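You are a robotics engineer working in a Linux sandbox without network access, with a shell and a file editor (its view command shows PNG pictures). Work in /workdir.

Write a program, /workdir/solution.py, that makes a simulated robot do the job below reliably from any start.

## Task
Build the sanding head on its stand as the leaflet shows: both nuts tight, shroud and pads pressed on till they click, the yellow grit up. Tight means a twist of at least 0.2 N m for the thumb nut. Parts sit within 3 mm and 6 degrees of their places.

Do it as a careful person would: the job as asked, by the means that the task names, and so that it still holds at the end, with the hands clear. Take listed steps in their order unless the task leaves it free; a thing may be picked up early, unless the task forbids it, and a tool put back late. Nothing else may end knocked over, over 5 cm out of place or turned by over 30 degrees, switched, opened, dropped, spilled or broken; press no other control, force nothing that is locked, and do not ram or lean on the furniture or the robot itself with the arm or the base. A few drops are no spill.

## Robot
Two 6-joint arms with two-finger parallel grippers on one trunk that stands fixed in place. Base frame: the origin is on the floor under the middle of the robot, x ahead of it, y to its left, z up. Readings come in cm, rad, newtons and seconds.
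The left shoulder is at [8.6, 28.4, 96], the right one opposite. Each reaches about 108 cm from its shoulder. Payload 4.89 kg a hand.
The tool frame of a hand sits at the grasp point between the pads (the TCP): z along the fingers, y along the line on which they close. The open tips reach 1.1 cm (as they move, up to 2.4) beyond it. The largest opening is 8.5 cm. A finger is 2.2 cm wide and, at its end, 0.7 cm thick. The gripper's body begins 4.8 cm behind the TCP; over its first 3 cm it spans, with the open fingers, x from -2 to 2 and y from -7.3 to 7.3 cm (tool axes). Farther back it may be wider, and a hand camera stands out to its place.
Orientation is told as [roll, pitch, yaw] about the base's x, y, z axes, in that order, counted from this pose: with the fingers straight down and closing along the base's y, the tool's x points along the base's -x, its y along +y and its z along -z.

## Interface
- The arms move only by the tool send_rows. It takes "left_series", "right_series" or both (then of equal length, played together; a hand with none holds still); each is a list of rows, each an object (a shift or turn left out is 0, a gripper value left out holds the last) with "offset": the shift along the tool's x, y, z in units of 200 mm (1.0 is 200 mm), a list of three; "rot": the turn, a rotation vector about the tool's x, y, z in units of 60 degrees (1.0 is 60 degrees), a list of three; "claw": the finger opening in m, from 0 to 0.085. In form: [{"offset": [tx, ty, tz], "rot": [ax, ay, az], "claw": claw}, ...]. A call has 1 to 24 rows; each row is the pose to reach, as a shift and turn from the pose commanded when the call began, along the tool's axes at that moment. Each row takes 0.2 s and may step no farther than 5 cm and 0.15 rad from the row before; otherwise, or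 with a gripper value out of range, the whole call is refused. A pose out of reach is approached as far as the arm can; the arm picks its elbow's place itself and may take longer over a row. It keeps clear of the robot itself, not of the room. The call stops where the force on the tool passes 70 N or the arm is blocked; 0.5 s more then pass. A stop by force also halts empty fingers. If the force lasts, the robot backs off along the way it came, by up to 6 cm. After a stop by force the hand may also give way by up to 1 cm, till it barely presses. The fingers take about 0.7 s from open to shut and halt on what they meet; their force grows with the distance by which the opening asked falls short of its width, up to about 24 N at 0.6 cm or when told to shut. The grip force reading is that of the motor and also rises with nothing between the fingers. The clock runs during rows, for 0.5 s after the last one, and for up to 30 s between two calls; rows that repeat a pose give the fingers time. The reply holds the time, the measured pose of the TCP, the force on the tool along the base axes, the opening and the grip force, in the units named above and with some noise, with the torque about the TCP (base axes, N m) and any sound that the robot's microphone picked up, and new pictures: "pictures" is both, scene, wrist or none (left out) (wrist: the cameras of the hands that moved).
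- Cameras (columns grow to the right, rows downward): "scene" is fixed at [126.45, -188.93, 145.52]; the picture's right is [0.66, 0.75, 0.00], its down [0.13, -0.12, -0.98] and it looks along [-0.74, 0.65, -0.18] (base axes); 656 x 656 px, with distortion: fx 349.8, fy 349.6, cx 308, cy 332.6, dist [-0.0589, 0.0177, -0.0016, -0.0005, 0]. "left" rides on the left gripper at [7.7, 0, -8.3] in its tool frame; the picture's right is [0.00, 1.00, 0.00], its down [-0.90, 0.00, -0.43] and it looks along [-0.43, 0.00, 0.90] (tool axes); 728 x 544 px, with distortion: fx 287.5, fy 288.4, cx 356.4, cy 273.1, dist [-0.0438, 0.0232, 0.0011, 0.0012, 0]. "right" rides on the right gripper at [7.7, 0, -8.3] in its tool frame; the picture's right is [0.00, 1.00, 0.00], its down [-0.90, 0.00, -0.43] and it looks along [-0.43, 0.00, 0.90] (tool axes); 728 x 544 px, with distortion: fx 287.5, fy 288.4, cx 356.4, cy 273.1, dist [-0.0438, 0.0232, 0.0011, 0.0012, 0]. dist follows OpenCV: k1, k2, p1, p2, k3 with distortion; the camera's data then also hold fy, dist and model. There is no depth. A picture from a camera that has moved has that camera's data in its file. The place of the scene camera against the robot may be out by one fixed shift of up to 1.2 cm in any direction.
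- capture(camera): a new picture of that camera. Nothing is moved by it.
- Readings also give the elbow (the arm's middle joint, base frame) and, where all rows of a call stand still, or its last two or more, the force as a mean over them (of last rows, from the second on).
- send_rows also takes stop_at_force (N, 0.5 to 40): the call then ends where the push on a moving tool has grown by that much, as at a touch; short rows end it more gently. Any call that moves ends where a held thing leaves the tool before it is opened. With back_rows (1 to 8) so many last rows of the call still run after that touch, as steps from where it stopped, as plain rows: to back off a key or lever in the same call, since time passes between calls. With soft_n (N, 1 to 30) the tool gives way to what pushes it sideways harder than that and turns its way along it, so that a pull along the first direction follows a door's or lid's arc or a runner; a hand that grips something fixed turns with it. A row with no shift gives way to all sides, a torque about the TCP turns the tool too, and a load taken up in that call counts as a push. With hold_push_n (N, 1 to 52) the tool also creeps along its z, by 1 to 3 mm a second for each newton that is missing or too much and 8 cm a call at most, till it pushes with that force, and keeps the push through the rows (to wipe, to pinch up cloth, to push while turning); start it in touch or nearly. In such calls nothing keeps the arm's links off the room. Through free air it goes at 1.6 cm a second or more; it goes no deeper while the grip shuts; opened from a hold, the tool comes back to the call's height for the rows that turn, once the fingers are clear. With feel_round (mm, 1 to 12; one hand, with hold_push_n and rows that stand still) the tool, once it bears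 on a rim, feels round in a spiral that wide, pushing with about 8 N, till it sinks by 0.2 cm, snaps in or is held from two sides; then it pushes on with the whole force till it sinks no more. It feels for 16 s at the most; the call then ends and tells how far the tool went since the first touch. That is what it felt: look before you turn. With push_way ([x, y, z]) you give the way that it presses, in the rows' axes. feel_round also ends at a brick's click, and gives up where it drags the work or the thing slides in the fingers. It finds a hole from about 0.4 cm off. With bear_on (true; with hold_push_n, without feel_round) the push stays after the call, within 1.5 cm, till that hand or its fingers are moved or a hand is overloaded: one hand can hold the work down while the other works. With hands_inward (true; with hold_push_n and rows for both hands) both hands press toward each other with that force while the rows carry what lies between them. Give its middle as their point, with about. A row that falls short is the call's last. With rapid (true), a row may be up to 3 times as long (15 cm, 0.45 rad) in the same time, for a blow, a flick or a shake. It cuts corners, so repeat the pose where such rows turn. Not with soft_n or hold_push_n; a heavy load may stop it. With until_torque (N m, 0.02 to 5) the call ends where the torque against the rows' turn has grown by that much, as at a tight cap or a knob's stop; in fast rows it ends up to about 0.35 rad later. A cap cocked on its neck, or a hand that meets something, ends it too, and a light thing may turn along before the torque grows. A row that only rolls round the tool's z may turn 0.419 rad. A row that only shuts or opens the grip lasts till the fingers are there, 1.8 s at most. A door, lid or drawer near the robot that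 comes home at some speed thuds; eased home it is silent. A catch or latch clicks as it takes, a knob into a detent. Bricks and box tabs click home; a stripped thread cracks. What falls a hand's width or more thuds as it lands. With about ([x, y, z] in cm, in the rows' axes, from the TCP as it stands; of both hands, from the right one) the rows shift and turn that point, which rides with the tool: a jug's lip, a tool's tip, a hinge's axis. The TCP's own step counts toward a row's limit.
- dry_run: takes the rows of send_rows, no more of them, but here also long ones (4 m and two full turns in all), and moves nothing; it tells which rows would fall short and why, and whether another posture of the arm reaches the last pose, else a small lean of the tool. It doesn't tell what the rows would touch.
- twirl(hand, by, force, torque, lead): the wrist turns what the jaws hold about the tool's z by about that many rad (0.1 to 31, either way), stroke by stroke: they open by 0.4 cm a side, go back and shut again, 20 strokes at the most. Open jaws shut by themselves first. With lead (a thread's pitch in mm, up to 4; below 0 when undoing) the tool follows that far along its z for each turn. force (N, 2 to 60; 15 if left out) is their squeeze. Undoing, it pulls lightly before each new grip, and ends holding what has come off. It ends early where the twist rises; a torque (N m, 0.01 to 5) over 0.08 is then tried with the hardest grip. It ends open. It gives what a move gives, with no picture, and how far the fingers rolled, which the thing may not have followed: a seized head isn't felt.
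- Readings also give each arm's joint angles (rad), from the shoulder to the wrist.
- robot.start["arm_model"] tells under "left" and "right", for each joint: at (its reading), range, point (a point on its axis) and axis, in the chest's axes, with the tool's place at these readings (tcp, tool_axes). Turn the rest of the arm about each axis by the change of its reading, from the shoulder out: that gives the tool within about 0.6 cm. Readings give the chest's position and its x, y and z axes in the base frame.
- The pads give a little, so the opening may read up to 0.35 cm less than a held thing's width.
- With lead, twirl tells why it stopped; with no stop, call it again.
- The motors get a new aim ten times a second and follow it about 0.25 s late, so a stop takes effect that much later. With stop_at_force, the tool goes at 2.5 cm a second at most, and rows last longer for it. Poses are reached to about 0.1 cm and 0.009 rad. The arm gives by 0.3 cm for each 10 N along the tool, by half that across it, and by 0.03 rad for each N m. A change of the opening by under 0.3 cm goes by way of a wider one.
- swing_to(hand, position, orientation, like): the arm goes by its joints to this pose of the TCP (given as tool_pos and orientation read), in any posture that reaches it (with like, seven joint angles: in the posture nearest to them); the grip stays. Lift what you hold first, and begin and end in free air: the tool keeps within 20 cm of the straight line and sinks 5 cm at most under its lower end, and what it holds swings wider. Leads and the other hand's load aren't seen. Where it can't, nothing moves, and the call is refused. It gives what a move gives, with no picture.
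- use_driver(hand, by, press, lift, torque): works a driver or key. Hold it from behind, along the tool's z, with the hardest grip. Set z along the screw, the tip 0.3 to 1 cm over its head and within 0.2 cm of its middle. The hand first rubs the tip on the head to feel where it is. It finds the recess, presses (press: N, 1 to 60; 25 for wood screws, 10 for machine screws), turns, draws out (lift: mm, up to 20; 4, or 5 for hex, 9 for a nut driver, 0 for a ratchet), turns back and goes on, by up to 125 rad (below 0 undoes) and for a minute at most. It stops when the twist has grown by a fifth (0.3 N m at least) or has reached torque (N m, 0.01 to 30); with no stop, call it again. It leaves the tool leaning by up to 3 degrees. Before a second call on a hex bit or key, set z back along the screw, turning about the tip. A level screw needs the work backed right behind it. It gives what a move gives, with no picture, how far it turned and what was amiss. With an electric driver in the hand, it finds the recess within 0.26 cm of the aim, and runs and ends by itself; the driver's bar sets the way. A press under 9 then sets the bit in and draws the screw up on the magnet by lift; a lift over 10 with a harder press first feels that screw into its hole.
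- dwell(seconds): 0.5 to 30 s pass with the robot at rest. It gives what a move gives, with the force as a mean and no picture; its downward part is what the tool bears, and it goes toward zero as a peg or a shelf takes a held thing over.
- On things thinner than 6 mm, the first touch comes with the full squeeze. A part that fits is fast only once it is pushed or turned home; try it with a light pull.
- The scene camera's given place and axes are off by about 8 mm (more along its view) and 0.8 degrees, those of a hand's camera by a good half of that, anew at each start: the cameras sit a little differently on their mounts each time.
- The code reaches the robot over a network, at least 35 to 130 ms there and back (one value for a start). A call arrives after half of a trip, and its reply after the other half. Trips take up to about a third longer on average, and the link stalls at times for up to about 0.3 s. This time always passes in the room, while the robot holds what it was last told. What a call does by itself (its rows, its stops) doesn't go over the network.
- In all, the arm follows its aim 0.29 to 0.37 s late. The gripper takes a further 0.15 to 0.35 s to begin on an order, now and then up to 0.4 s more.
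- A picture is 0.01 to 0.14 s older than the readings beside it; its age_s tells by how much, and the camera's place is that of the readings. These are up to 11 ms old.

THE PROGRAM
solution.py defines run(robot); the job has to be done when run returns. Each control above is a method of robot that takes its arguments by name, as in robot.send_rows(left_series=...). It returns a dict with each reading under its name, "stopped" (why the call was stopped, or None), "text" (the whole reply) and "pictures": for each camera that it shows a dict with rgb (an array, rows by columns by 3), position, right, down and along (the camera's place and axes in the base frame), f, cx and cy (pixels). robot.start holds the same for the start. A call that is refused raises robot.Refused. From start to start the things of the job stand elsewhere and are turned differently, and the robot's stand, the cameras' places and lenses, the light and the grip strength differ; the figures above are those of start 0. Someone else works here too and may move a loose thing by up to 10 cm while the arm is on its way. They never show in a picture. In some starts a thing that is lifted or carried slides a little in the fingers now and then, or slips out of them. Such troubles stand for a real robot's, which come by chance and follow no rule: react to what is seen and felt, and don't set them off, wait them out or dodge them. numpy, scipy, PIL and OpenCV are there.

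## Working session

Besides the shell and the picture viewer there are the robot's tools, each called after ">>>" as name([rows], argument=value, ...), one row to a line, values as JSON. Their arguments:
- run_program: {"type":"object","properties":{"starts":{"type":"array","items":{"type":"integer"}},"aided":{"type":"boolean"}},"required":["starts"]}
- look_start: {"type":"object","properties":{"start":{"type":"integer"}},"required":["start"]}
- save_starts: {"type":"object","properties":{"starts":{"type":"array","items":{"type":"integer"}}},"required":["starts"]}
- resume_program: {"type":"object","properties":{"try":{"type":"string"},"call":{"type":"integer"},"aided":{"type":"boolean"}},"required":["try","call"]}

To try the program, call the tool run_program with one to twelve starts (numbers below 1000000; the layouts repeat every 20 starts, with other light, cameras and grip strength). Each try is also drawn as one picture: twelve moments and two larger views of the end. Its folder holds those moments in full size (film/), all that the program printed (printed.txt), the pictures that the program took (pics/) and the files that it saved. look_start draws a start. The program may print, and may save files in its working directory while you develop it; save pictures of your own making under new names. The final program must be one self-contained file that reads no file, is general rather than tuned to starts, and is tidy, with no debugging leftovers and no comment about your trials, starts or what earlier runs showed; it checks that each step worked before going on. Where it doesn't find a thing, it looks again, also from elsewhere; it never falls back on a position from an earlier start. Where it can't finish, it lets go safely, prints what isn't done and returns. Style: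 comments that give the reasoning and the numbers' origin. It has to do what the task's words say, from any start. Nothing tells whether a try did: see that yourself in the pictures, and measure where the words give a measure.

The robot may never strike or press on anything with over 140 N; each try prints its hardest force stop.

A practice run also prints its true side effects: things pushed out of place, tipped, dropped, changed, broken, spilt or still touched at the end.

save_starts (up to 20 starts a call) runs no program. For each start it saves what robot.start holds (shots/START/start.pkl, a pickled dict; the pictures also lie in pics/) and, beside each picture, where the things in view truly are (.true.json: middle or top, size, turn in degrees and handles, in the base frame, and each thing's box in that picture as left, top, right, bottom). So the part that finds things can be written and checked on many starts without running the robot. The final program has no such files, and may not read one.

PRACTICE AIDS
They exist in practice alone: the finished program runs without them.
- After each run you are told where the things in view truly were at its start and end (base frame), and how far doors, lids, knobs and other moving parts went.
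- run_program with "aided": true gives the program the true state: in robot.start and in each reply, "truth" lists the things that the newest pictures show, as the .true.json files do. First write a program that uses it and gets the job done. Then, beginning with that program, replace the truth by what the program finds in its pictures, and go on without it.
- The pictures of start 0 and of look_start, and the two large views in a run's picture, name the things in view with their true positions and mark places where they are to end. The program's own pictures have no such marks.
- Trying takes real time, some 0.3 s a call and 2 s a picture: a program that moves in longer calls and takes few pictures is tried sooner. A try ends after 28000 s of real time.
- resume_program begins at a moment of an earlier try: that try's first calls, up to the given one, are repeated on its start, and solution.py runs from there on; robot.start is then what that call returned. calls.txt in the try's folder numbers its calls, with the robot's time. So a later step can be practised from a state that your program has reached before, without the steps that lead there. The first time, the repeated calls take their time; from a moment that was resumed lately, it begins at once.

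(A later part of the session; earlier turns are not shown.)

```bash
cd /workdir; cat src/20_shapes.py
```

```text
# ----------------------------------------------------------------------------------------------
# The things of the job. Outer sizes are those of the kit; the details were measured in close-up
# pictures. Each shape has its origin under its middle and z up, as it sits in the finished head.
# ----------------------------------------------------------------------------------------------

def slab(length, width, bottom, top):
    return Box((-length / 2, -width / 2, bottom), (length / 2, width / 2, top))


def both(radius, bottom, top, x):
    return [Cylinder(radius, bottom, top, side * x) for side in (1, -1)]


def line_samples(a, b, pitch):
    """Rows of point, direction and the length that each sample stands for."""
    length = np.linalg.norm(b - a)
    count = max(2, int(round(length / pitch)))
    points = a + (np.arange(count)[:, None] + 0.5) / count * (b - a)
    return np.c_[points, np.tile(unit(b - a), (count, 1)), np.full(count, length / count)]


def rim_samples(cylinder, z, pitch):
    length = 2 * np.pi * cylinder.radius
    count = max(12, int(round(length / pitch)))
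    a = np.arange(count) * 2 * np.pi / count
    return np.c_[cylinder.axis[0] + cylinder.radius * np.cos(a), cylinder.radius * np.sin(a), np.full(count, z),
                 -np.sin(a), np.cos(a), np.zeros(count), np.full(count, length / count)]


def edge_samples(solid, pitch):
    if isinstance(solid, Cylinder):
        return [rim_samples(solid, z, pitch) for z in (solid.bottom, solid.top)]
    corners = np.array(list(itertools.product(*zip(solid.low, solid.high))))
    return [line_samples(a, b, pitch) for a, b in itertools.combinations(corners, 2) if (a != b).sum() == 1]


class Shape:
    """Solids with their colours, and the holes through them.

    `round` shapes look alike however they are turned about z, the others after half a turn.
    `either_way` shapes are the same upside down.
    """

    def __init__(self, name, coloured, holes=(), pitch=0.5, round=False, either_way=False, hull=None):
        self.name, self.holes, self.pitch, self.round, self.either_way = name, list(holes), pitch, round, either_way
        self.solids = [solid for _, solids in coloured for solid in solids]
        self.colours = [colour for colour, solids in coloured for _ in solids]
        self.hull = hull or self.solids
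        self.skin = np.vstack([solid.surface(2 * pitch) for solid in self.hull])
        self.height = self.skin[:, 2].max()
        self.middle = (self.skin.min(0) + self.skin.max(0)) / 2
        self.reach = np.linalg.norm(self.skin - self.middle, axis=1).max()
        self.edges = np.vstack([s for solid in self.solids + self.holes for s in edge_samples(solid, pitch)])

    def outline(self, eye):
        """Edge samples as seen from `eye`: the fixed edges and the flanks of the cylinders."""
        samples = [self.edges]
        for solid in self.solids:
            if isinstance(solid, Cylinder) and solid.top - solid.bottom > 0.6:
                way = eye[:2] - solid.axis
                if np.hypot(*way) > 1.5 * solid.radius:
                    half = np.arccos(solid.radius / np.hypot(*way))
                    for a in np.arctan2(way[1], way[0]) + np.array([half, -half]):
                        x, y = solid.axis + solid.radius * np.array([np.cos(a), np.sin(a)])
                        samples.append(line_samples(np.array([x, y, solid.bottom]), np.array([x, y, solid.top]),
                                                    self.pitch))
        return np.vstack(samples)

    def hides(self, points, eye, grow):
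        """Which points the shape hides from `eye` (all in its own frame)."""
        ways = eye - points
        hidden = np.zeros(len(points), bool)
        bores = [hole.span(points, ways, 0.03) for hole in self.holes]
        for solid in self.solids:
            enter, leave = solid.span(points, ways, grow)
            enter, leave = np.maximum(enter, 0), np.minimum(leave, 1)
            blocked = leave > enter
            for bore_enter, bore_leave in bores:
                blocked &= (bore_enter > enter) | (bore_leave < leave)
            hidden |= blocked
        return hidden

    def distance(self, points):
        return np.min([solid.distance(points) for solid in self.hull], axis=0)


STUD = 6.5  # from the head's axis to each stud
STAND = Shape("stand", [("slate", [slab(16.85, 9.87, 0, 1.15)]),
                        ("metal", [Cylinder(3.12, 1.15, 3.96)] + both(0.39, 3.96, 4.85, 1.8))])
PLATE = Shape("adapter plate", [("metal", [slab(16, 5, 0, 1.2)] + both(0.38, 1.2, 5.7, STUD))],
              both(0.45, 0, 1.2, 1.8))
BUFFER = Shape("rubber buffer", [("orange", [Cylinder(1.1, 0, 2.2)])], [Cylinder(0.46, 0, 2.2)],
               pitch=0.2, round=True, either_way=True)
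MOTOR = Shape("air motor", [("dark", [slab(16, 3.6, 1.8, 2.6), Cylinder(2.88, 0, 7.25)]),
                            ("metal", [Cylinder(2.66, 7.25, 7.8), Cylinder(0.8, 7.8, 9.85),
                                       slab(1.25, 0.5, 9.85, 10.8)])], both(0.49, 1.8, 2.6, STUD))
NUT = Shape("thumb nut", [("brass", [Cylinder(1.28, 0.55, 1.6), Cylinder(0.85, 0, 0.55)])], [Cylinder(0.43, 0, 1.6)],
            pitch=0.2, round=True)
FAN = Shape("dust fan", [("metal", [Cylinder(2.27, 0, 0.25), Cylinder(1.18, 0.25, 1.3)])], [Cylinder(0.85, 0, 1.3)],
            pitch=0.25, round=True, hull=[Cylinder(2.28, 0, 1.3)])
SHROUD = Shape("dust shroud", [("navy", [Cylinder(2.98, 0, 2.6)])], [Cylinder(2.74, 0, 2.6)],
               pitch=0.35, round=True, either_way=True)
BACKING = Shape("backing pad", [("red", [slab(10, 5.8, 0, 1.15)]), ("dark", [slab(10, 5.8, 1.15, 1.5)])])
ABRASIVE = Shape("abrasive pad", [("metal", [slab(9.8, 5.6, 0, 0.9)]), ("yellow", [slab(10, 5.8, 0.9, 1.0)])])

BOARD_THICKNESS = 1.2
BOARD = Shape("board", [("wood", [slab(58, 26, -BOARD_THICKNESS, 0)])], pitch=2)  # in the stand's first pose
# The leaflet is an A3 card that leans back on a prop; its origin is the middle of its lower edge.
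LEAFLET_LEAN = pose(turn([np.radians(63), 0, 0]))
LEAFLET = Shape("leaflet", [("paper", [Box((-21, 0, -0.1), (21, 29.7, 0))])], pitch=1.5,
                hull=[Box((-21, 0, -8), (21, 29.7, 0))])


def tip_reach(opening):
    """How far the fingertips reach beyond the TCP: they swing on 5.75 cm links, 1.1 cm when fully open."""
    return np.sqrt(5.75 ** 2 - (opening / 2 - 0.55) ** 2) - 3.3


def hand_at(opening):
    return hand_shape(round(float(opening), 1))


@functools.lru_cache(maxsize=None)
def hand_shape(opening):
    """The gripper in its tool frame, measured in side views from the other hand's camera."""
    inner, tip = opening / 2, tip_reach(opening)
    solids = [Box((-1.5, -2.4, -6.3), (1.5, 2.4, -4.8)), Box((-2.0, -4.2, -10), (2.0, 4.2, -6.3)),
              Cylinder(3.9, -20, -10), Box((3, -1.5, -12.5), (9.7, 1.5, -8.45)), Box((-5.6, -1.5, -12), (-3, 1.5, -8.2))]
    knuckle = (inner + 2.5, tip - 5.0)
    middle = (0.5 * knuckle[0] + 3.1, tip - 7.2)
    for depth, y0, y1, z0, z1 in ((1.1, inner, inner + 0.7, tip - 3.8, tip),
                                  (0.8, inner + 0.7, inner + 1.35, tip - 3.8, tip - 0.6),
                                  (1.4, inner, inner + 1.6, tip - 5.9, tip - 3.7),
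                                  (0.9, inner + 1.6, knuckle[0] + 0.65, tip - 6, tip - 4.35),
                                  (1.95, min(inner, 0.5 * inner + 0.4), inner + 1.2, -7.7, tip - 5.3),
                                  (0.9, inner + 1.2, max(middle[0], knuckle[0]) + 0.8, tip - 7.6, tip - 6),
                                  (0.9, 2, 7.0, tip - 10.2, tip - 7.6)):
        solids += [Box((-depth, y0, z0), (depth, y1, z1)), Box((-depth, -y1, z0), (depth, -y0, z1))]
    return Shape("hand", [("dark", solids)], pitch=0.9)


class Thing:
    """A shape with its pose in the base frame."""

    def __init__(self, shape, at, quality=1.0):
        self.shape, self.at, self.quality = shape, at, quality

    @property
    def middle(self):
        return carry(self.at, self.shape.middle)

    def distance(self, points):
        return self.shape.distance(carry(inverse(self.at), points))
```

```bash
cd /workdir; cat src/40_arm.py
```

```text
# ----------------------------------------------------------------------------------------------
# The arms: kinematics, clearance, paths
# ----------------------------------------------------------------------------------------------

class Trouble(Exception):
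    """A move or a step didn't work out; the caller looks again and retries."""


class Kinematics:
    """Closed-form kinematics of one arm in the posture it starts in (elbow up, wrist forward).

    A posture is (swing of the base, reach and height of the wrist, pitch, side lean, roll).
    Straight lines between two postures stay within reach and within the roll joint's range.
    """

    def __init__(self, model, chest):
        points, axes = np.array(model["point"]), np.array(model["axis"])
        side = axes[1]
        flat = points - np.outer(points @ side, side)
        self.base = chest + points[0]
        self.upper, self.fore = np.linalg.norm(flat[3] - flat[1]), np.linalg.norm(flat[4] - flat[3])
        self.offset = (points[5] - points[0]) @ side
        self.wrist = abs((points[6] - points[5]) @ axes[5])
        self.tool = abs((np.array(model["tcp"]) - points[5]) @ axes[6])
        self.roll_limit = model["range"][6][1] - 0.08
        # The arm's model holds to 0.6 cm, and a straight elbow follows rows badly.
        self.stretch_limit = self.upper + self.fore - 0.7

    def posture(self, tools):
        tools = np.asarray(tools)
        along = tools[..., :3, 2]
        centre = tools[..., :3, 3] - self.tool * along - self.base
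        radius = np.maximum(np.hypot(centre[..., 0], centre[..., 1]), abs(self.offset) + 1)
        swing = np.arctan2(centre[..., 1], centre[..., 0]) - np.arcsin(self.offset / radius)
        ahead, side = self._axes(swing)
        pitch = np.arctan2((along * ahead).sum(-1), -along[..., 2])
        link = np.cos(pitch)[..., None] * ahead + np.sin(pitch)[..., None] * UP
        wrist = centre - self.wrist * link
        x = tools[..., :3, 0]
        roll = np.arctan2((x * np.cross(along, link)).sum(-1), -(x * link).sum(-1))
        return np.stack([swing, (wrist * ahead).sum(-1), wrist[..., 2], pitch,
                         np.arcsin(np.clip((along * side).sum(-1), -1, 1)), roll], -1)

    @staticmethod
    def _axes(swing):
        zero = np.zeros_like(swing)
        return np.stack([np.cos(swing), np.sin(swing), zero], -1), np.stack([-np.sin(swing), np.cos(swing), zero], -1)

    def _chain(self, postures):
        swing, reach, height, pitch, side_lean, roll = (postures[..., i, None] for i in range(6))
        ahead, side = self._axes(swing[..., 0])
        link = np.cos(pitch) * ahead + np.sin(pitch) * UP
        along = np.cos(side_lean) * np.cross(side, link) + np.sin(side_lean) * side
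        x = -np.cos(roll) * link + np.sin(roll) * np.cross(along, link)
        return ahead, side, link, along, x, self.base + reach * ahead + height * UP

    def tool_pose(self, postures):
        _, side, link, along, x, wrist = self._chain(postures)
        tools = np.zeros(postures.shape[:-1] + (4, 4))
        tools[..., :3, 0], tools[..., :3, 1], tools[..., :3, 2], tools[..., 3, 3] = x, np.cross(along, x), along, 1
        tools[..., :3, 3] = wrist + self.offset * side + self.wrist * link + self.tool * along
        return tools

    def links(self, postures):
        """Points along the forearm and the wrist housings, which are 4 cm in radius."""
        ahead, side, link, along, _, wrist = self._chain(postures)
        stretch = self.stretch(postures)[..., None]
        rise = np.arctan2(postures[..., 2:3], postures[..., 1:2]) + np.arccos(np.clip(
            (self.upper ** 2 + stretch ** 2 - self.fore ** 2) / (2 * self.upper * stretch), -1, 1))
        elbow = self.base + self.upper * (np.cos(rise) * ahead + np.sin(rise) * UP)
        inner = wrist + self.offset * side
        centre = inner + self.wrist * link
        stretches = ((elbow, wrist, 10), (wrist - 0.2 * self.offset * side, inner, 5),
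                     (inner - 2 * link, centre, 4), (centre - 2 * along, centre + 8 * along, 4))
        return np.stack([a + (b - a) * t for a, b, n in stretches for t in np.linspace(0, 1, n)], -2)

    @staticmethod
    def stretch(postures):
        return np.hypot(postures[..., 1], postures[..., 2])

    def reaches(self, postures):
        """The limits on pitch, lean and reach keep the hand off the forearm and the trunk."""
        return ((self.stretch(postures) < self.stretch_limit) & (postures[..., 1] > 17)
                & (postures[..., 3] > -0.9) & (postures[..., 3] < 1.3) & (np.abs(postures[..., 4]) < 1.05)
                & (np.abs(postures[..., 5]) < self.roll_limit))


class Room:
    """What a hand has to keep clear of: the bench, the things on it and the other arm."""

    LINK_RADIUS = 4.6

    def __init__(self, bench_height, things, other_arm):
        self.bench_height, self.things, self.other_arm = bench_height, things, other_arm

    def distance(self, points, within=4.0):
        """Distance from each point to the nearest thing, capped at `within`."""
        flat = points.reshape(-1, 3)
        result = np.minimum(flat[:, 2] - self.bench_height, within)
        for thing in self.things:
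            offset = flat - thing.middle
            near = np.einsum("ij,ij->i", offset, offset) < (thing.shape.reach + within) ** 2
            if near.any():
                result[near] = np.minimum(result[near], thing.distance(flat[near]))
        return result.reshape(points.shape[:-1])

    def body_clearance(self, tools, body):
        """Least clearance, for each tool pose, of points that ride with the tool."""
        return self.distance(body @ tools[:, :3, :3].transpose(0, 2, 1) + tools[:, None, :3, 3]).min(1)

    def link_clearance(self, kinematics, postures):
        links = kinematics.links(postures)
        room = self.distance(links, 4 + self.LINK_RADIUS).min(1) - self.LINK_RADIUS
        hand = np.concatenate([links, kinematics.tool_pose(postures)[:, None, :3, 3]], 1)
        # Hands with their cameras are up to 10 cm in radius; 19 cm between the arms' lines leaves room.
        arms = np.linalg.norm(hand[:, :, None] - self.other_arm, axis=-1).min((1, 2)) - 19
        return np.minimum(room, arms)


class Arm:
    """One arm. It keeps the commanded pose, from which rows count, beside the measured one."""

    def __init__(self, robot, hand):
        self.robot, self.hand, self.reading = robot, hand, robot.start
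        self.kinematics = Kinematics(robot.start["arm_model"][hand], np.array(robot.start["chest position"]))
        self.commanded = self.measured
        self.sounds = []
        self.held = None  # a Thing whose pose is in the tool frame

    def read(self, name):
        return np.array(self.reading[f"{self.hand}_{name}"], float)

    @property
    def measured(self):
        return pose(Rotation.from_euler("xyz", self.read("orientation")).as_matrix() @ FINGERS_DOWN,
                    self.read("tool_pos"))

    @property
    def opening(self):
        return float(self.read("finger_gap"))

    @property
    def posture(self):
        return self.kinematics.posture(self.commanded)

    def spine(self):
        return np.vstack([self.kinematics.links(self.posture), self.commanded[:3, 3]])

    def body(self, opening=None):
        """Surface points of the hand and of what it holds, in the tool frame."""
        points = hand_at(self.opening if opening is None else opening).skin
        return np.vstack([points, carry(self.held.at, self.held.shape.skin)]) if self.held else points

    def send(self, tools, openings=None, **options):
        """One call of send_rows through these tool poses. Returns why it stopped, or None."""
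        rows = []
        for i, tool in enumerate(tools):
            step = inverse(self.commanded) @ tool
            rows.append({"offset": (step[:3, 3] / 20).tolist(), "rot": (turn_vector(step) / (np.pi / 3)).tolist()})
            if openings is not None:
                rows[-1]["claw"] = float(np.clip(np.broadcast_to(openings, len(tools))[i], 0, 8.5)) / 100
        self.reading = self.robot.send_rows(**{f"{self.hand}_series": rows}, **options)
        if self.reading.get("heard"):
            self.sounds.append(str(self.reading["heard"]))
        # The joints stick within about 0.1 cm of their aim, so the measured pose is a worse guess of
        # the commanded one than the last row, unless the call went otherwise than its rows.
        distance, angle = gap_between(tools[-1], self.measured)
        strayed = self.reading["stopped"] or "hold_push_n" in options or distance > 0.3 or angle > 0.02
        self.commanded = self.measured if strayed else tools[-1]
        return self.reading["stopped"]

    def follow(self, tools, opening=None, **options):
        for first in range(0, len(tools), 24):
            stopped = self.send(tools[first:first + 24], opening, **options)
            if stopped:
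                return stopped
        return None

    def line(self, goal, step=4.0, opening=None, **options):
        """A straight move at `step` cm a row."""
        start = self.commanded
        distance, angle = gap_between(start, goal)
        count = max(1, int(np.ceil(max(distance / step, angle / 0.13))))
        return self.follow([between(start, goal, (i + 1) / count) for i in range(count)], opening, **options)

    def set_opening(self, opening):
        self.send([self.commanded], opening)

    def rows_between(self, a, b):
        """Postures from a to b in steps that keep within a row's limits of 5 cm and 0.15 rad."""
        parts = np.linspace(0, 1, 9)[:, None]
        tools = self.kinematics.tool_pose(a + parts * (b - a))
        distance = np.linalg.norm(np.diff(tools[:, :3, 3], axis=0), axis=1).max()
        cosine = (np.einsum("nij,nij->n", tools[1:, :3, :3], tools[:-1, :3, :3]).min() - 1) / 2
        count = max(1, int(np.ceil(8 * max(distance / 4.6, np.arccos(min(cosine, 1)) / 0.135))))
        return a + np.linspace(0, 1, count + 1)[1:, None] * (b - a)

    def clearance(self, room, postures, body):
        tools = self.kinematics.tool_pose(postures)
        return np.minimum(room.body_clearance(tools, body), room.link_clearance(self.kinematics, postures))

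    def raised(self, posture, rise):
        """The posture `rise` higher, drawn in where the arm would otherwise be too short."""
        result = posture + [0, 0, rise, 0, 0, 0]
        limit = self.kinematics.stretch_limit - 0.3
        result[1] = min(result[1], np.sqrt(max(limit ** 2 - result[2] ** 2, 400)))
        return result

    def plan(self, goal, room, body, margin=1.8):
        """Corners of the shortest clear path among a family of lifts and detours, or None.

        The margin covers the corners that the lagging arm cuts. A path may be as near to
        things as its own ends are.
        """
        start, end = self.posture, self.kinematics.posture(goal)
        ends = self.clearance(room, np.array([start, end]), body)
        paths = [[start, end]]
        for rise in (3, 6, 10, 15, 21):
            up, over = self.raised(start, rise), self.raised(end, rise)
            top = max(start[2], end[2]) + rise - 3
            level = [self.raised(p, top - p[2]) for p in (start, end)]
            paths += [[start, up, end], [start, over, end], [start, up, over, end], [start, *level, end]]
            near = (level[0] + level[1]) / 2
            near[1] = min(start[1], end[1], 60) - 15
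            turned = [np.r_[level[i][:3], level[1 - i][3:]] for i in (0, 1)]
            paths += [[start, level[0], near, level[1], end], [start, level[0], turned[0], level[1], end],
                      [start, level[0], turned[1], level[1], end]]
        paths = [[b for a, b in zip([None] + path, path) if a is None or np.abs(a - b).max() > 1e-6] for path in paths]
        legs = [[self.rows_between(a, b) for a, b in zip(path, path[1:])] or [end[None]] for path in paths]
        for index in np.argsort([sum(len(leg) + 1 for leg in path) for path in legs], kind="stable"):
            rows = np.vstack([start] + legs[index])
            probes = np.vstack([rows[1:], (rows[1:] + rows[:-1]) / 2])
            needed = np.full(len(probes), margin)
            for posture, room_there in zip((start, end), ends):
                away = np.linalg.norm(self.kinematics.tool_pose(probes)[:, :3, 3]
                                      - self.kinematics.tool_pose(posture)[:3, 3], axis=1)
                needed = np.minimum(needed, room_there - 0.1 + 0.25 * away)
            if (self.clearance(room, probes, body) >= needed).all():
                return legs[index]
        return None

    def travel(self, goal, room, opening=None):
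        """Go to the goal by a clear path and come to rest there."""
        body = self.body() if opening is None else np.vstack([self.body(), self.body(opening)])
        legs = self.plan(goal, room, body)
        if legs is None:
            raise Trouble(f"no clear path for the {self.hand} hand")
        # Each leg's last row is repeated, so that the arm catches up before it turns off or takes a picture.
        rows = np.vstack([np.vstack([leg, leg[-1]]) for leg in legs])
        stopped = self.follow(list(self.kinematics.tool_pose(rows)), opening)
        distance, angle = gap_between(self.measured, goal)
        if stopped or distance > 1 or angle > 0.06:
            raise Trouble(f"the {self.hand} hand didn't arrive: {stopped or 'it fell short'}")
```

```bash
cd /workdir; cat dev/meas.py; cat dev/base.py
```

```text
import sys,pickle; sys.path.insert(0,'/workdir/dev')
exec(open('/workdir/src/10_geometry.py').read())
from scipy.optimize import least_squares
np.set_printoptions(precision=3,suppress=True,linewidth=160)
def load(f): return pickle.load(open(f,'rb'))
def campose(p): return pose(Rotation.from_matrix(np.c_[p['right'],p['down'],p['along']]).as_matrix(),p['position'])
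def proj(p,C,X):
    c=carry(inverse(C),X); x,y=c[:,0]/c[:,2],c[:,1]/c[:,2]; k1,k2,p1,p2,_=p['dist']; r=x*x+y*y; g=1+k1*r+k2*r*r
    return np.c_[p['f']*(x*g+2*p1*x*y+p2*(r+2*x*x))+p['cx'],p['fy']*(y*g+p1*(r+2*y*y)+2*p2*x*y)+p['cy']]
def ring(r,z,x=0,n=48):
    a=np.linspace(0,2*np.pi,n,endpoint=False); return np.c_[x+r*np.cos(a),r*np.sin(a),0*a+z],np.c_[-np.sin(a),np.cos(a),0*a]
def line(a,b,n):
    a,b=np.array(a,float),np.array(b,float); t=(np.arange(n)+.5)/n; t=.06+.88*t; return a+t[:,None]*(b-a),np.tile(unit(b-a),(n,1))
def rect(a,b,z,n=24): return [line((-a,s*b,z),(a,s*b,z),n) for s in(1,-1)]+[line((s*a,-b,z),(s*a,b,z),n//2) for s in(1,-1)]
def sil(r,z0,z1,x,eye,n=8):
    d=eye[:2]-[x,0]; L=np.linalg.norm(d); a=np.arctan2(d[1],d[0]); b=np.arccos(min(r/L,1))
    return [line((x+r*np.cos(a+s*b),r*np.sin(a+s*b),z0),(x+r*np.cos(a+s*b),r*np.sin(a+s*b),z1),n) for s in(1,-1)]
M={}
def stand(d,e):
    return rect(d['a'],d['b'],d['t'])+[ring(d['r'],d['h'],n=72),ring(d['r'],d['t'])]+sil(d['r'],d['t'],d['h'],0,e)+sum([[ring(d['tr'],d['ph'],s*d['px'],12)]+sil(d['pr'],d['h'],d['ph']-.2,s*d['px'],e,4) for s in(1,-1)],[])+rect(d['a'],d['b'],0.1),[Box((-d['a'],-d['b'],0),(d['a'],d['b'],d['t'])),Cylinder(d['r'],0,d['h'])]+[Cylinder(d['pr'],0,d['ph']-.2,s*d['px']) for s in(1,-1)]
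M['stand']=(stand,dict(a=8.5,b=5,t=1.,r=3.15,h=4.,px=1.8,pr=.4,tr=.25,ph=5.),'wrist stand')
def plate(d,e):
    return rect(d['a'],d['b'],d['t'])+rect(d['a'],d['b'],0)+sum([[ring(d['hr'],d['t'],s*d['hx'],24),ring(d['tr'],d['h'],s*d['sx'],12),ring(d['sr'],d['t'],s*d['sx'],12)]+sil(d['sr'],d['t'],d['h']-.2,s*d['sx'],e) for s in(1,-1)],[]),[Box((-d['a'],-d['b'],0),(d['a'],d['b'],d['t']))]+[Cylinder(d['sr'],0,d['h']-.2,s*d['sx']) for s in(1,-1)]
M['plate']=(plate,dict(a=8,b=2.5,t=1.2,hr=.45,hx=1.8,sx=6.5,sr=.4,tr=.3,h=5.8),'adapter plate')
def motor(d,e):
    return rect(d['a'],d['b'],d['e1'])+rect(d['a'],d['b'],d['e0'])+[ring(d['hr'],d['e1'],s*d['hx'],24) for s in(1,-1)]+[ring(d['r'],0),ring(d['r'],d['h']),ring(d['cr'],d['ch']),ring(d['sr'],d['ch'],n=20),ring(d['sr'],d['sh'],n=20)]+sil(d['r'],0,d['h'],0,e,16)+sil(d['sr'],d['ch'],d['sh'],0,e)+rect(d['ta'],d['tb'],d['th'],8),[Box((-d['a'],-d['b'],d['e0']),(d['a'],d['b'],d['e1'])),Cylinder(d['r'],0,d['h']),Cylinder(d['cr'],0,d['ch']),Cylinder(d['sr'],0,d['sh']),Box((-d['ta'],-d['tb'],0),(d['ta'],d['tb'],d['th']))]
M['motor']=(motor,dict(a=8,b=1.8,e0=1.6,e1=2.2,hr=.48,hx=6.5,r=2.85,h=7,cr=2.65,ch=7.8,sr=.8,sh=9.8,ta=.6,tb=.3,th=10.8),'air motor')
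def tube(d,e):
    return [ring(d['r'],d['h']),ring(d['i'],d['h'],n=24),ring(d['r'],d.get('z0',0))]+sil(d['r'],d.get('z0',0),d['h'],0,e),[Cylinder(d['r'],d.get('z0',0),d['h'])]
M['nut']=(tube,dict(r=1.28,i=.43,h=1.6,z0=.5),'thumb nut')
M['buf']=(tube,dict(r=1.08,i=.45,h=2.2),'rubber buffer')
M['shroud']=(tube,dict(r=3,i=2.75,h=2.6),'dust shroud')
def fan(d,e): return [ring(d['r'],d['t']),ring(d['o'],d['h']),ring(d['i'],d['h'])],[Cylinder(d['o'],0,d['h'])]
M['fan']=(fan,dict(r=2.25,t=.15,o=1.15,i=.85,h=1.3),'dust fan')
def pad(d,e): return rect(d['a'],d['b'],d['h'])+rect(d['a'],d['b'],d['m'])+rect(d['a0'],d['b0'],0),[Box((-d['a'],-d['b'],d['m']),(d['a'],d['b'],d['h'])),Box((-d['a0'],-d['b0'],0),(d['a0'],d['b0'],d['m']))]
M['back']=(pad,dict(a=5,b=2.9,h=1.5,m=1.15,a0=5,b0=2.9),'backing pad')
M['abr']=(pad,dict(a=5,b=2.9,h=1.,m=.85,a0=4.9,b0=2.8),'abrasive pad')
D='/workdir/runs/003_start6/'
def run(names,hand):
    V=[(n,load(D+n+str(i)+'.pkl')) for n in names for i in range(3)]
    P0={}
    for n in names:
        v=[x for m,x in V if m==n][1]; ts=[t for t in v['truth'] if t['name']==M[n][2]]
        C=campose(v['pic']); t=min(ts,key=lambda t:np.linalg.norm(proj(v['pic'],C,np.array([t['centre']]))-[356,273]))
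        P0[n]=moved(spin(np.radians(t['yaw'])),[*t['centre'][:2],t['foot_top_z'][0]])
    x=np.r_[np.zeros(6),np.concatenate([np.r_[0,0,0,list(M[n][1].values())] for n in names])]; x0=x.copy()
    def un(x):
        o={};k=6
        for n in names:
            m=len(M[n][1]); o[n]=(nudged(P0[n],np.r_[x[k:k+2],0,0,0,x[k+2]]),dict(zip(M[n][1],x[k+3:k+3+m])));k+=3+m
        return o
    def pts(x,n,v,o):
        C=nudged(campose(v['pic']),x[:6]); T,d=o[n]; e=carry(inverse(T),C[:3,3]); cs,so=M[n][0](d,e)
        return C,T,e,np.vstack([c[0] for c in cs]),np.vstack([c[1] for c in cs]),so
    for it,rad in enumerate((14,12,10,8,6,5,4,3,3,2,2)):
        o=un(x); cor=[]
        for n,v in V:
            C,T,e,X,Tn,so=pts(x,n,v,o); p=v['pic']; W=e-X; W/=np.linalg.norm(W,axis=1)[:,None]; ok=np.ones(len(X),bool)
            for s in so: a,b=s.span(X,W,-.02); ok&=~(b-np.maximum(a,0)>0)
            q=proj(p,C,carry(T,X)); t=proj(p,C,carry(T,X+.01*Tn))-q; t/=np.linalg.norm(t,axis=1)[:,None]; N=np.c_[-t[:,1],t[:,0]]
            im=cv2.GaussianBlur(p['rgb'].astype(np.float32),(0,0),.7); ss=np.arange(-rad-1,rad+1.01,.5)
            pr=sum(cv2.remap(im,(q[:,None]+ss[None,:,None]*N[:,None]+k*t[:,None]).astype(np.float32),None,cv2.INTER_CUBIC) for k in(-1,0,1))/3
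            g=np.linalg.norm(pr[:,2:]-pr[:,:-2],axis=2); s2=ss[1:-1]; pk=(g[:,1:-1]>=g[:,:-2])&(g[:,1:-1]>g[:,2:]); sc=pk*np.minimum(g[:,1:-1],25)*np.exp(-.5*(s2[1:-1]/(rad*.7))**2)
            j=sc.argmax(1)+1; i=np.arange(len(X)); off=s2[j]+.25*(g[i,j-1]-g[i,j+1])/(g[i,j-1]-2*g[i,j]+g[i,j+1]-1e-6)
            ok&=(sc.max(1)>3)&(q[:,1]<320+np.clip(90-np.abs(q[:,0]-356),0,90)*3)&(q[:,1]>2)
            cor.append((ok,q+off[:,None]*N,N,q))
        def f(x):
            o=un(x); r=[]
            for (n,v),(ok,q,N,_) in zip(V,cor):
                C,T,e,X,_,_=pts(x,n,v,o); r.append(((proj(v['pic'],C,carry(T,X[ok]))-q[ok])*N[ok]).sum(1))
            w=np.ones(len(x))*(300 if it<4 else 1.); w[:3]=.3; w[3:6]=10; k=6
            for n in names: w[k:k+3]=5; k+=3+len(M[n][1])
            return np.r_[np.concatenate(r),(x-x0)*w]
        for _ in range(3):
            r=f(x); J=np.stack([(f(x+1e-4*np.eye(len(x))[i])-r)/1e-4 for i in range(len(x))],1); w=1/(1+(r/(rad*.25))**2); w[-len(x):]=1
            x=x-np.linalg.solve(J.T@(J*w[:,None]),J.T@(w*r))
        print(rad,np.median(np.abs(r)),x[:6])
    for n,(T,d) in un(x).items(): print(n,T[:3,3],np.degrees(heading(T)).round(2),{k:round(float(v),3) for k,v in d.items()})
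    ims=[]
    for (n,v),(ok,q,N,q0) in zip(V,cor):
        k=4; im=cv2.resize(v['pic']['rgb'][:,:,::-1],None,fx=k,fy=k,interpolation=cv2.INTER_CUBIC)
        for a in q0[ok]: cv2.circle(im,tuple(np.round((a+.5)*k-.5).astype(int)),2,(0,0,255),-1)
        lo=np.maximum((q0.min(0)-8)*k,0).astype(int); hi=((q0.max(0)+8)*k).astype(int); cv2.imwrite(f'/workdir/pics/fit_{n}{len(ims)%3}.png',im[lo[1]:hi[1],lo[0]:hi[0]]); ims.append(1)
run(['stand','plate','motor','nut','fan','buf'],'left')
run(['shroud','back','abr'],'right')
import numpy as np, cv2, time, pickle, os
from scipy.spatial.transform import Rotation as Rot
R0=np.diag([-1.,1,-1])
def rpy2R(o): return Rot.from_euler('xyz',o).as_matrix()@R0
def R2rpy(R): return Rot.from_matrix(R@R0).as_euler('xyz')
def Rz(a): return Rot.from_euler('z',a).as_matrix()
def down(yaw): return Rz(yaw)@R0
CAM_P=np.array([7.7,0,-8.3]); CAM_R=np.array([[0,1,0],[-.9028,0,-.43],[-.43,0,.9028]]).T
def unit(v): v=np.asarray(v,float); return v/np.linalg.norm(v)
class Bot:
    def __init__(s,robot):
        s.r=robot; s.last=robot.start; s.n=0
    def pose(s,h): return np.array(s.last[h+'_tool_pos'],float), rpy2R(s.last[h+'_orientation'])
    def rows(s,h,way,claw=None,step=4.5,rstep=.14):
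        p0,Ra=s.pose(h); rows=[]; p,R=p0,Ra
        for q,Q in way:
            rv=Rot.from_matrix(R.T@Q).as_rotvec()
            n=max(1,int(np.ceil(max(np.linalg.norm(q-p)/step,np.linalg.norm(rv)/rstep))))
            for i in range(1,n+1):
                rows.append((p+(q-p)*i/n,R@Rot.from_rotvec(rv*i/n).as_matrix()))
            p,R=np.array(q,float),Q
        return rows
    def send(s,h,poses,claw=None,**kw):
        p0,Ra=s.pose(h); out=[]
        for p,R in poses:
            d={'offset':(Ra.T@(p-p0)/20).tolist(),'rot':(Rot.from_matrix(Ra.T@R).as_rotvec()/(np.pi/3)).tolist()}
            if claw is not None: d['claw']=claw/100
            out.append(d)
        s.last=s.r.send_rows(**{h+'_series':out},**kw)
        return s.last
    def move(s,h,p,R,claw=None,step=4.5,rstep=.14,**kw):
        rows=s.rows(h,[(np.array(p,float),R)],step=step,rstep=rstep)
        for i in range(0,len(rows),24):
            r=s.send(h,rows[i:i+24],claw,**kw)
            if r['stopped']: print('STOP',r['stopped']); break
        return r
    def snap(s,h,name=None):
        r=s.r.capture(camera=h); pic=r['pictures'][h]
        if name:
            pickle.dump(dict(pic=pic,pose=s.pose(h) if h!='scene' else None,truth=r.get('truth'),gap=s.last.get(h+'_finger_gap')),open(name+'.pkl','wb'))
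        return pic
    def look(s,h,c,target,up):
        z=unit(np.array(target)-c); x=unit(np.cross(-np.array(up,float),z)); y=np.cross(z,x)
        R=np.c_[x,y,z]@CAM_R.T
        return np.array(c)-R@CAM_P,R
```

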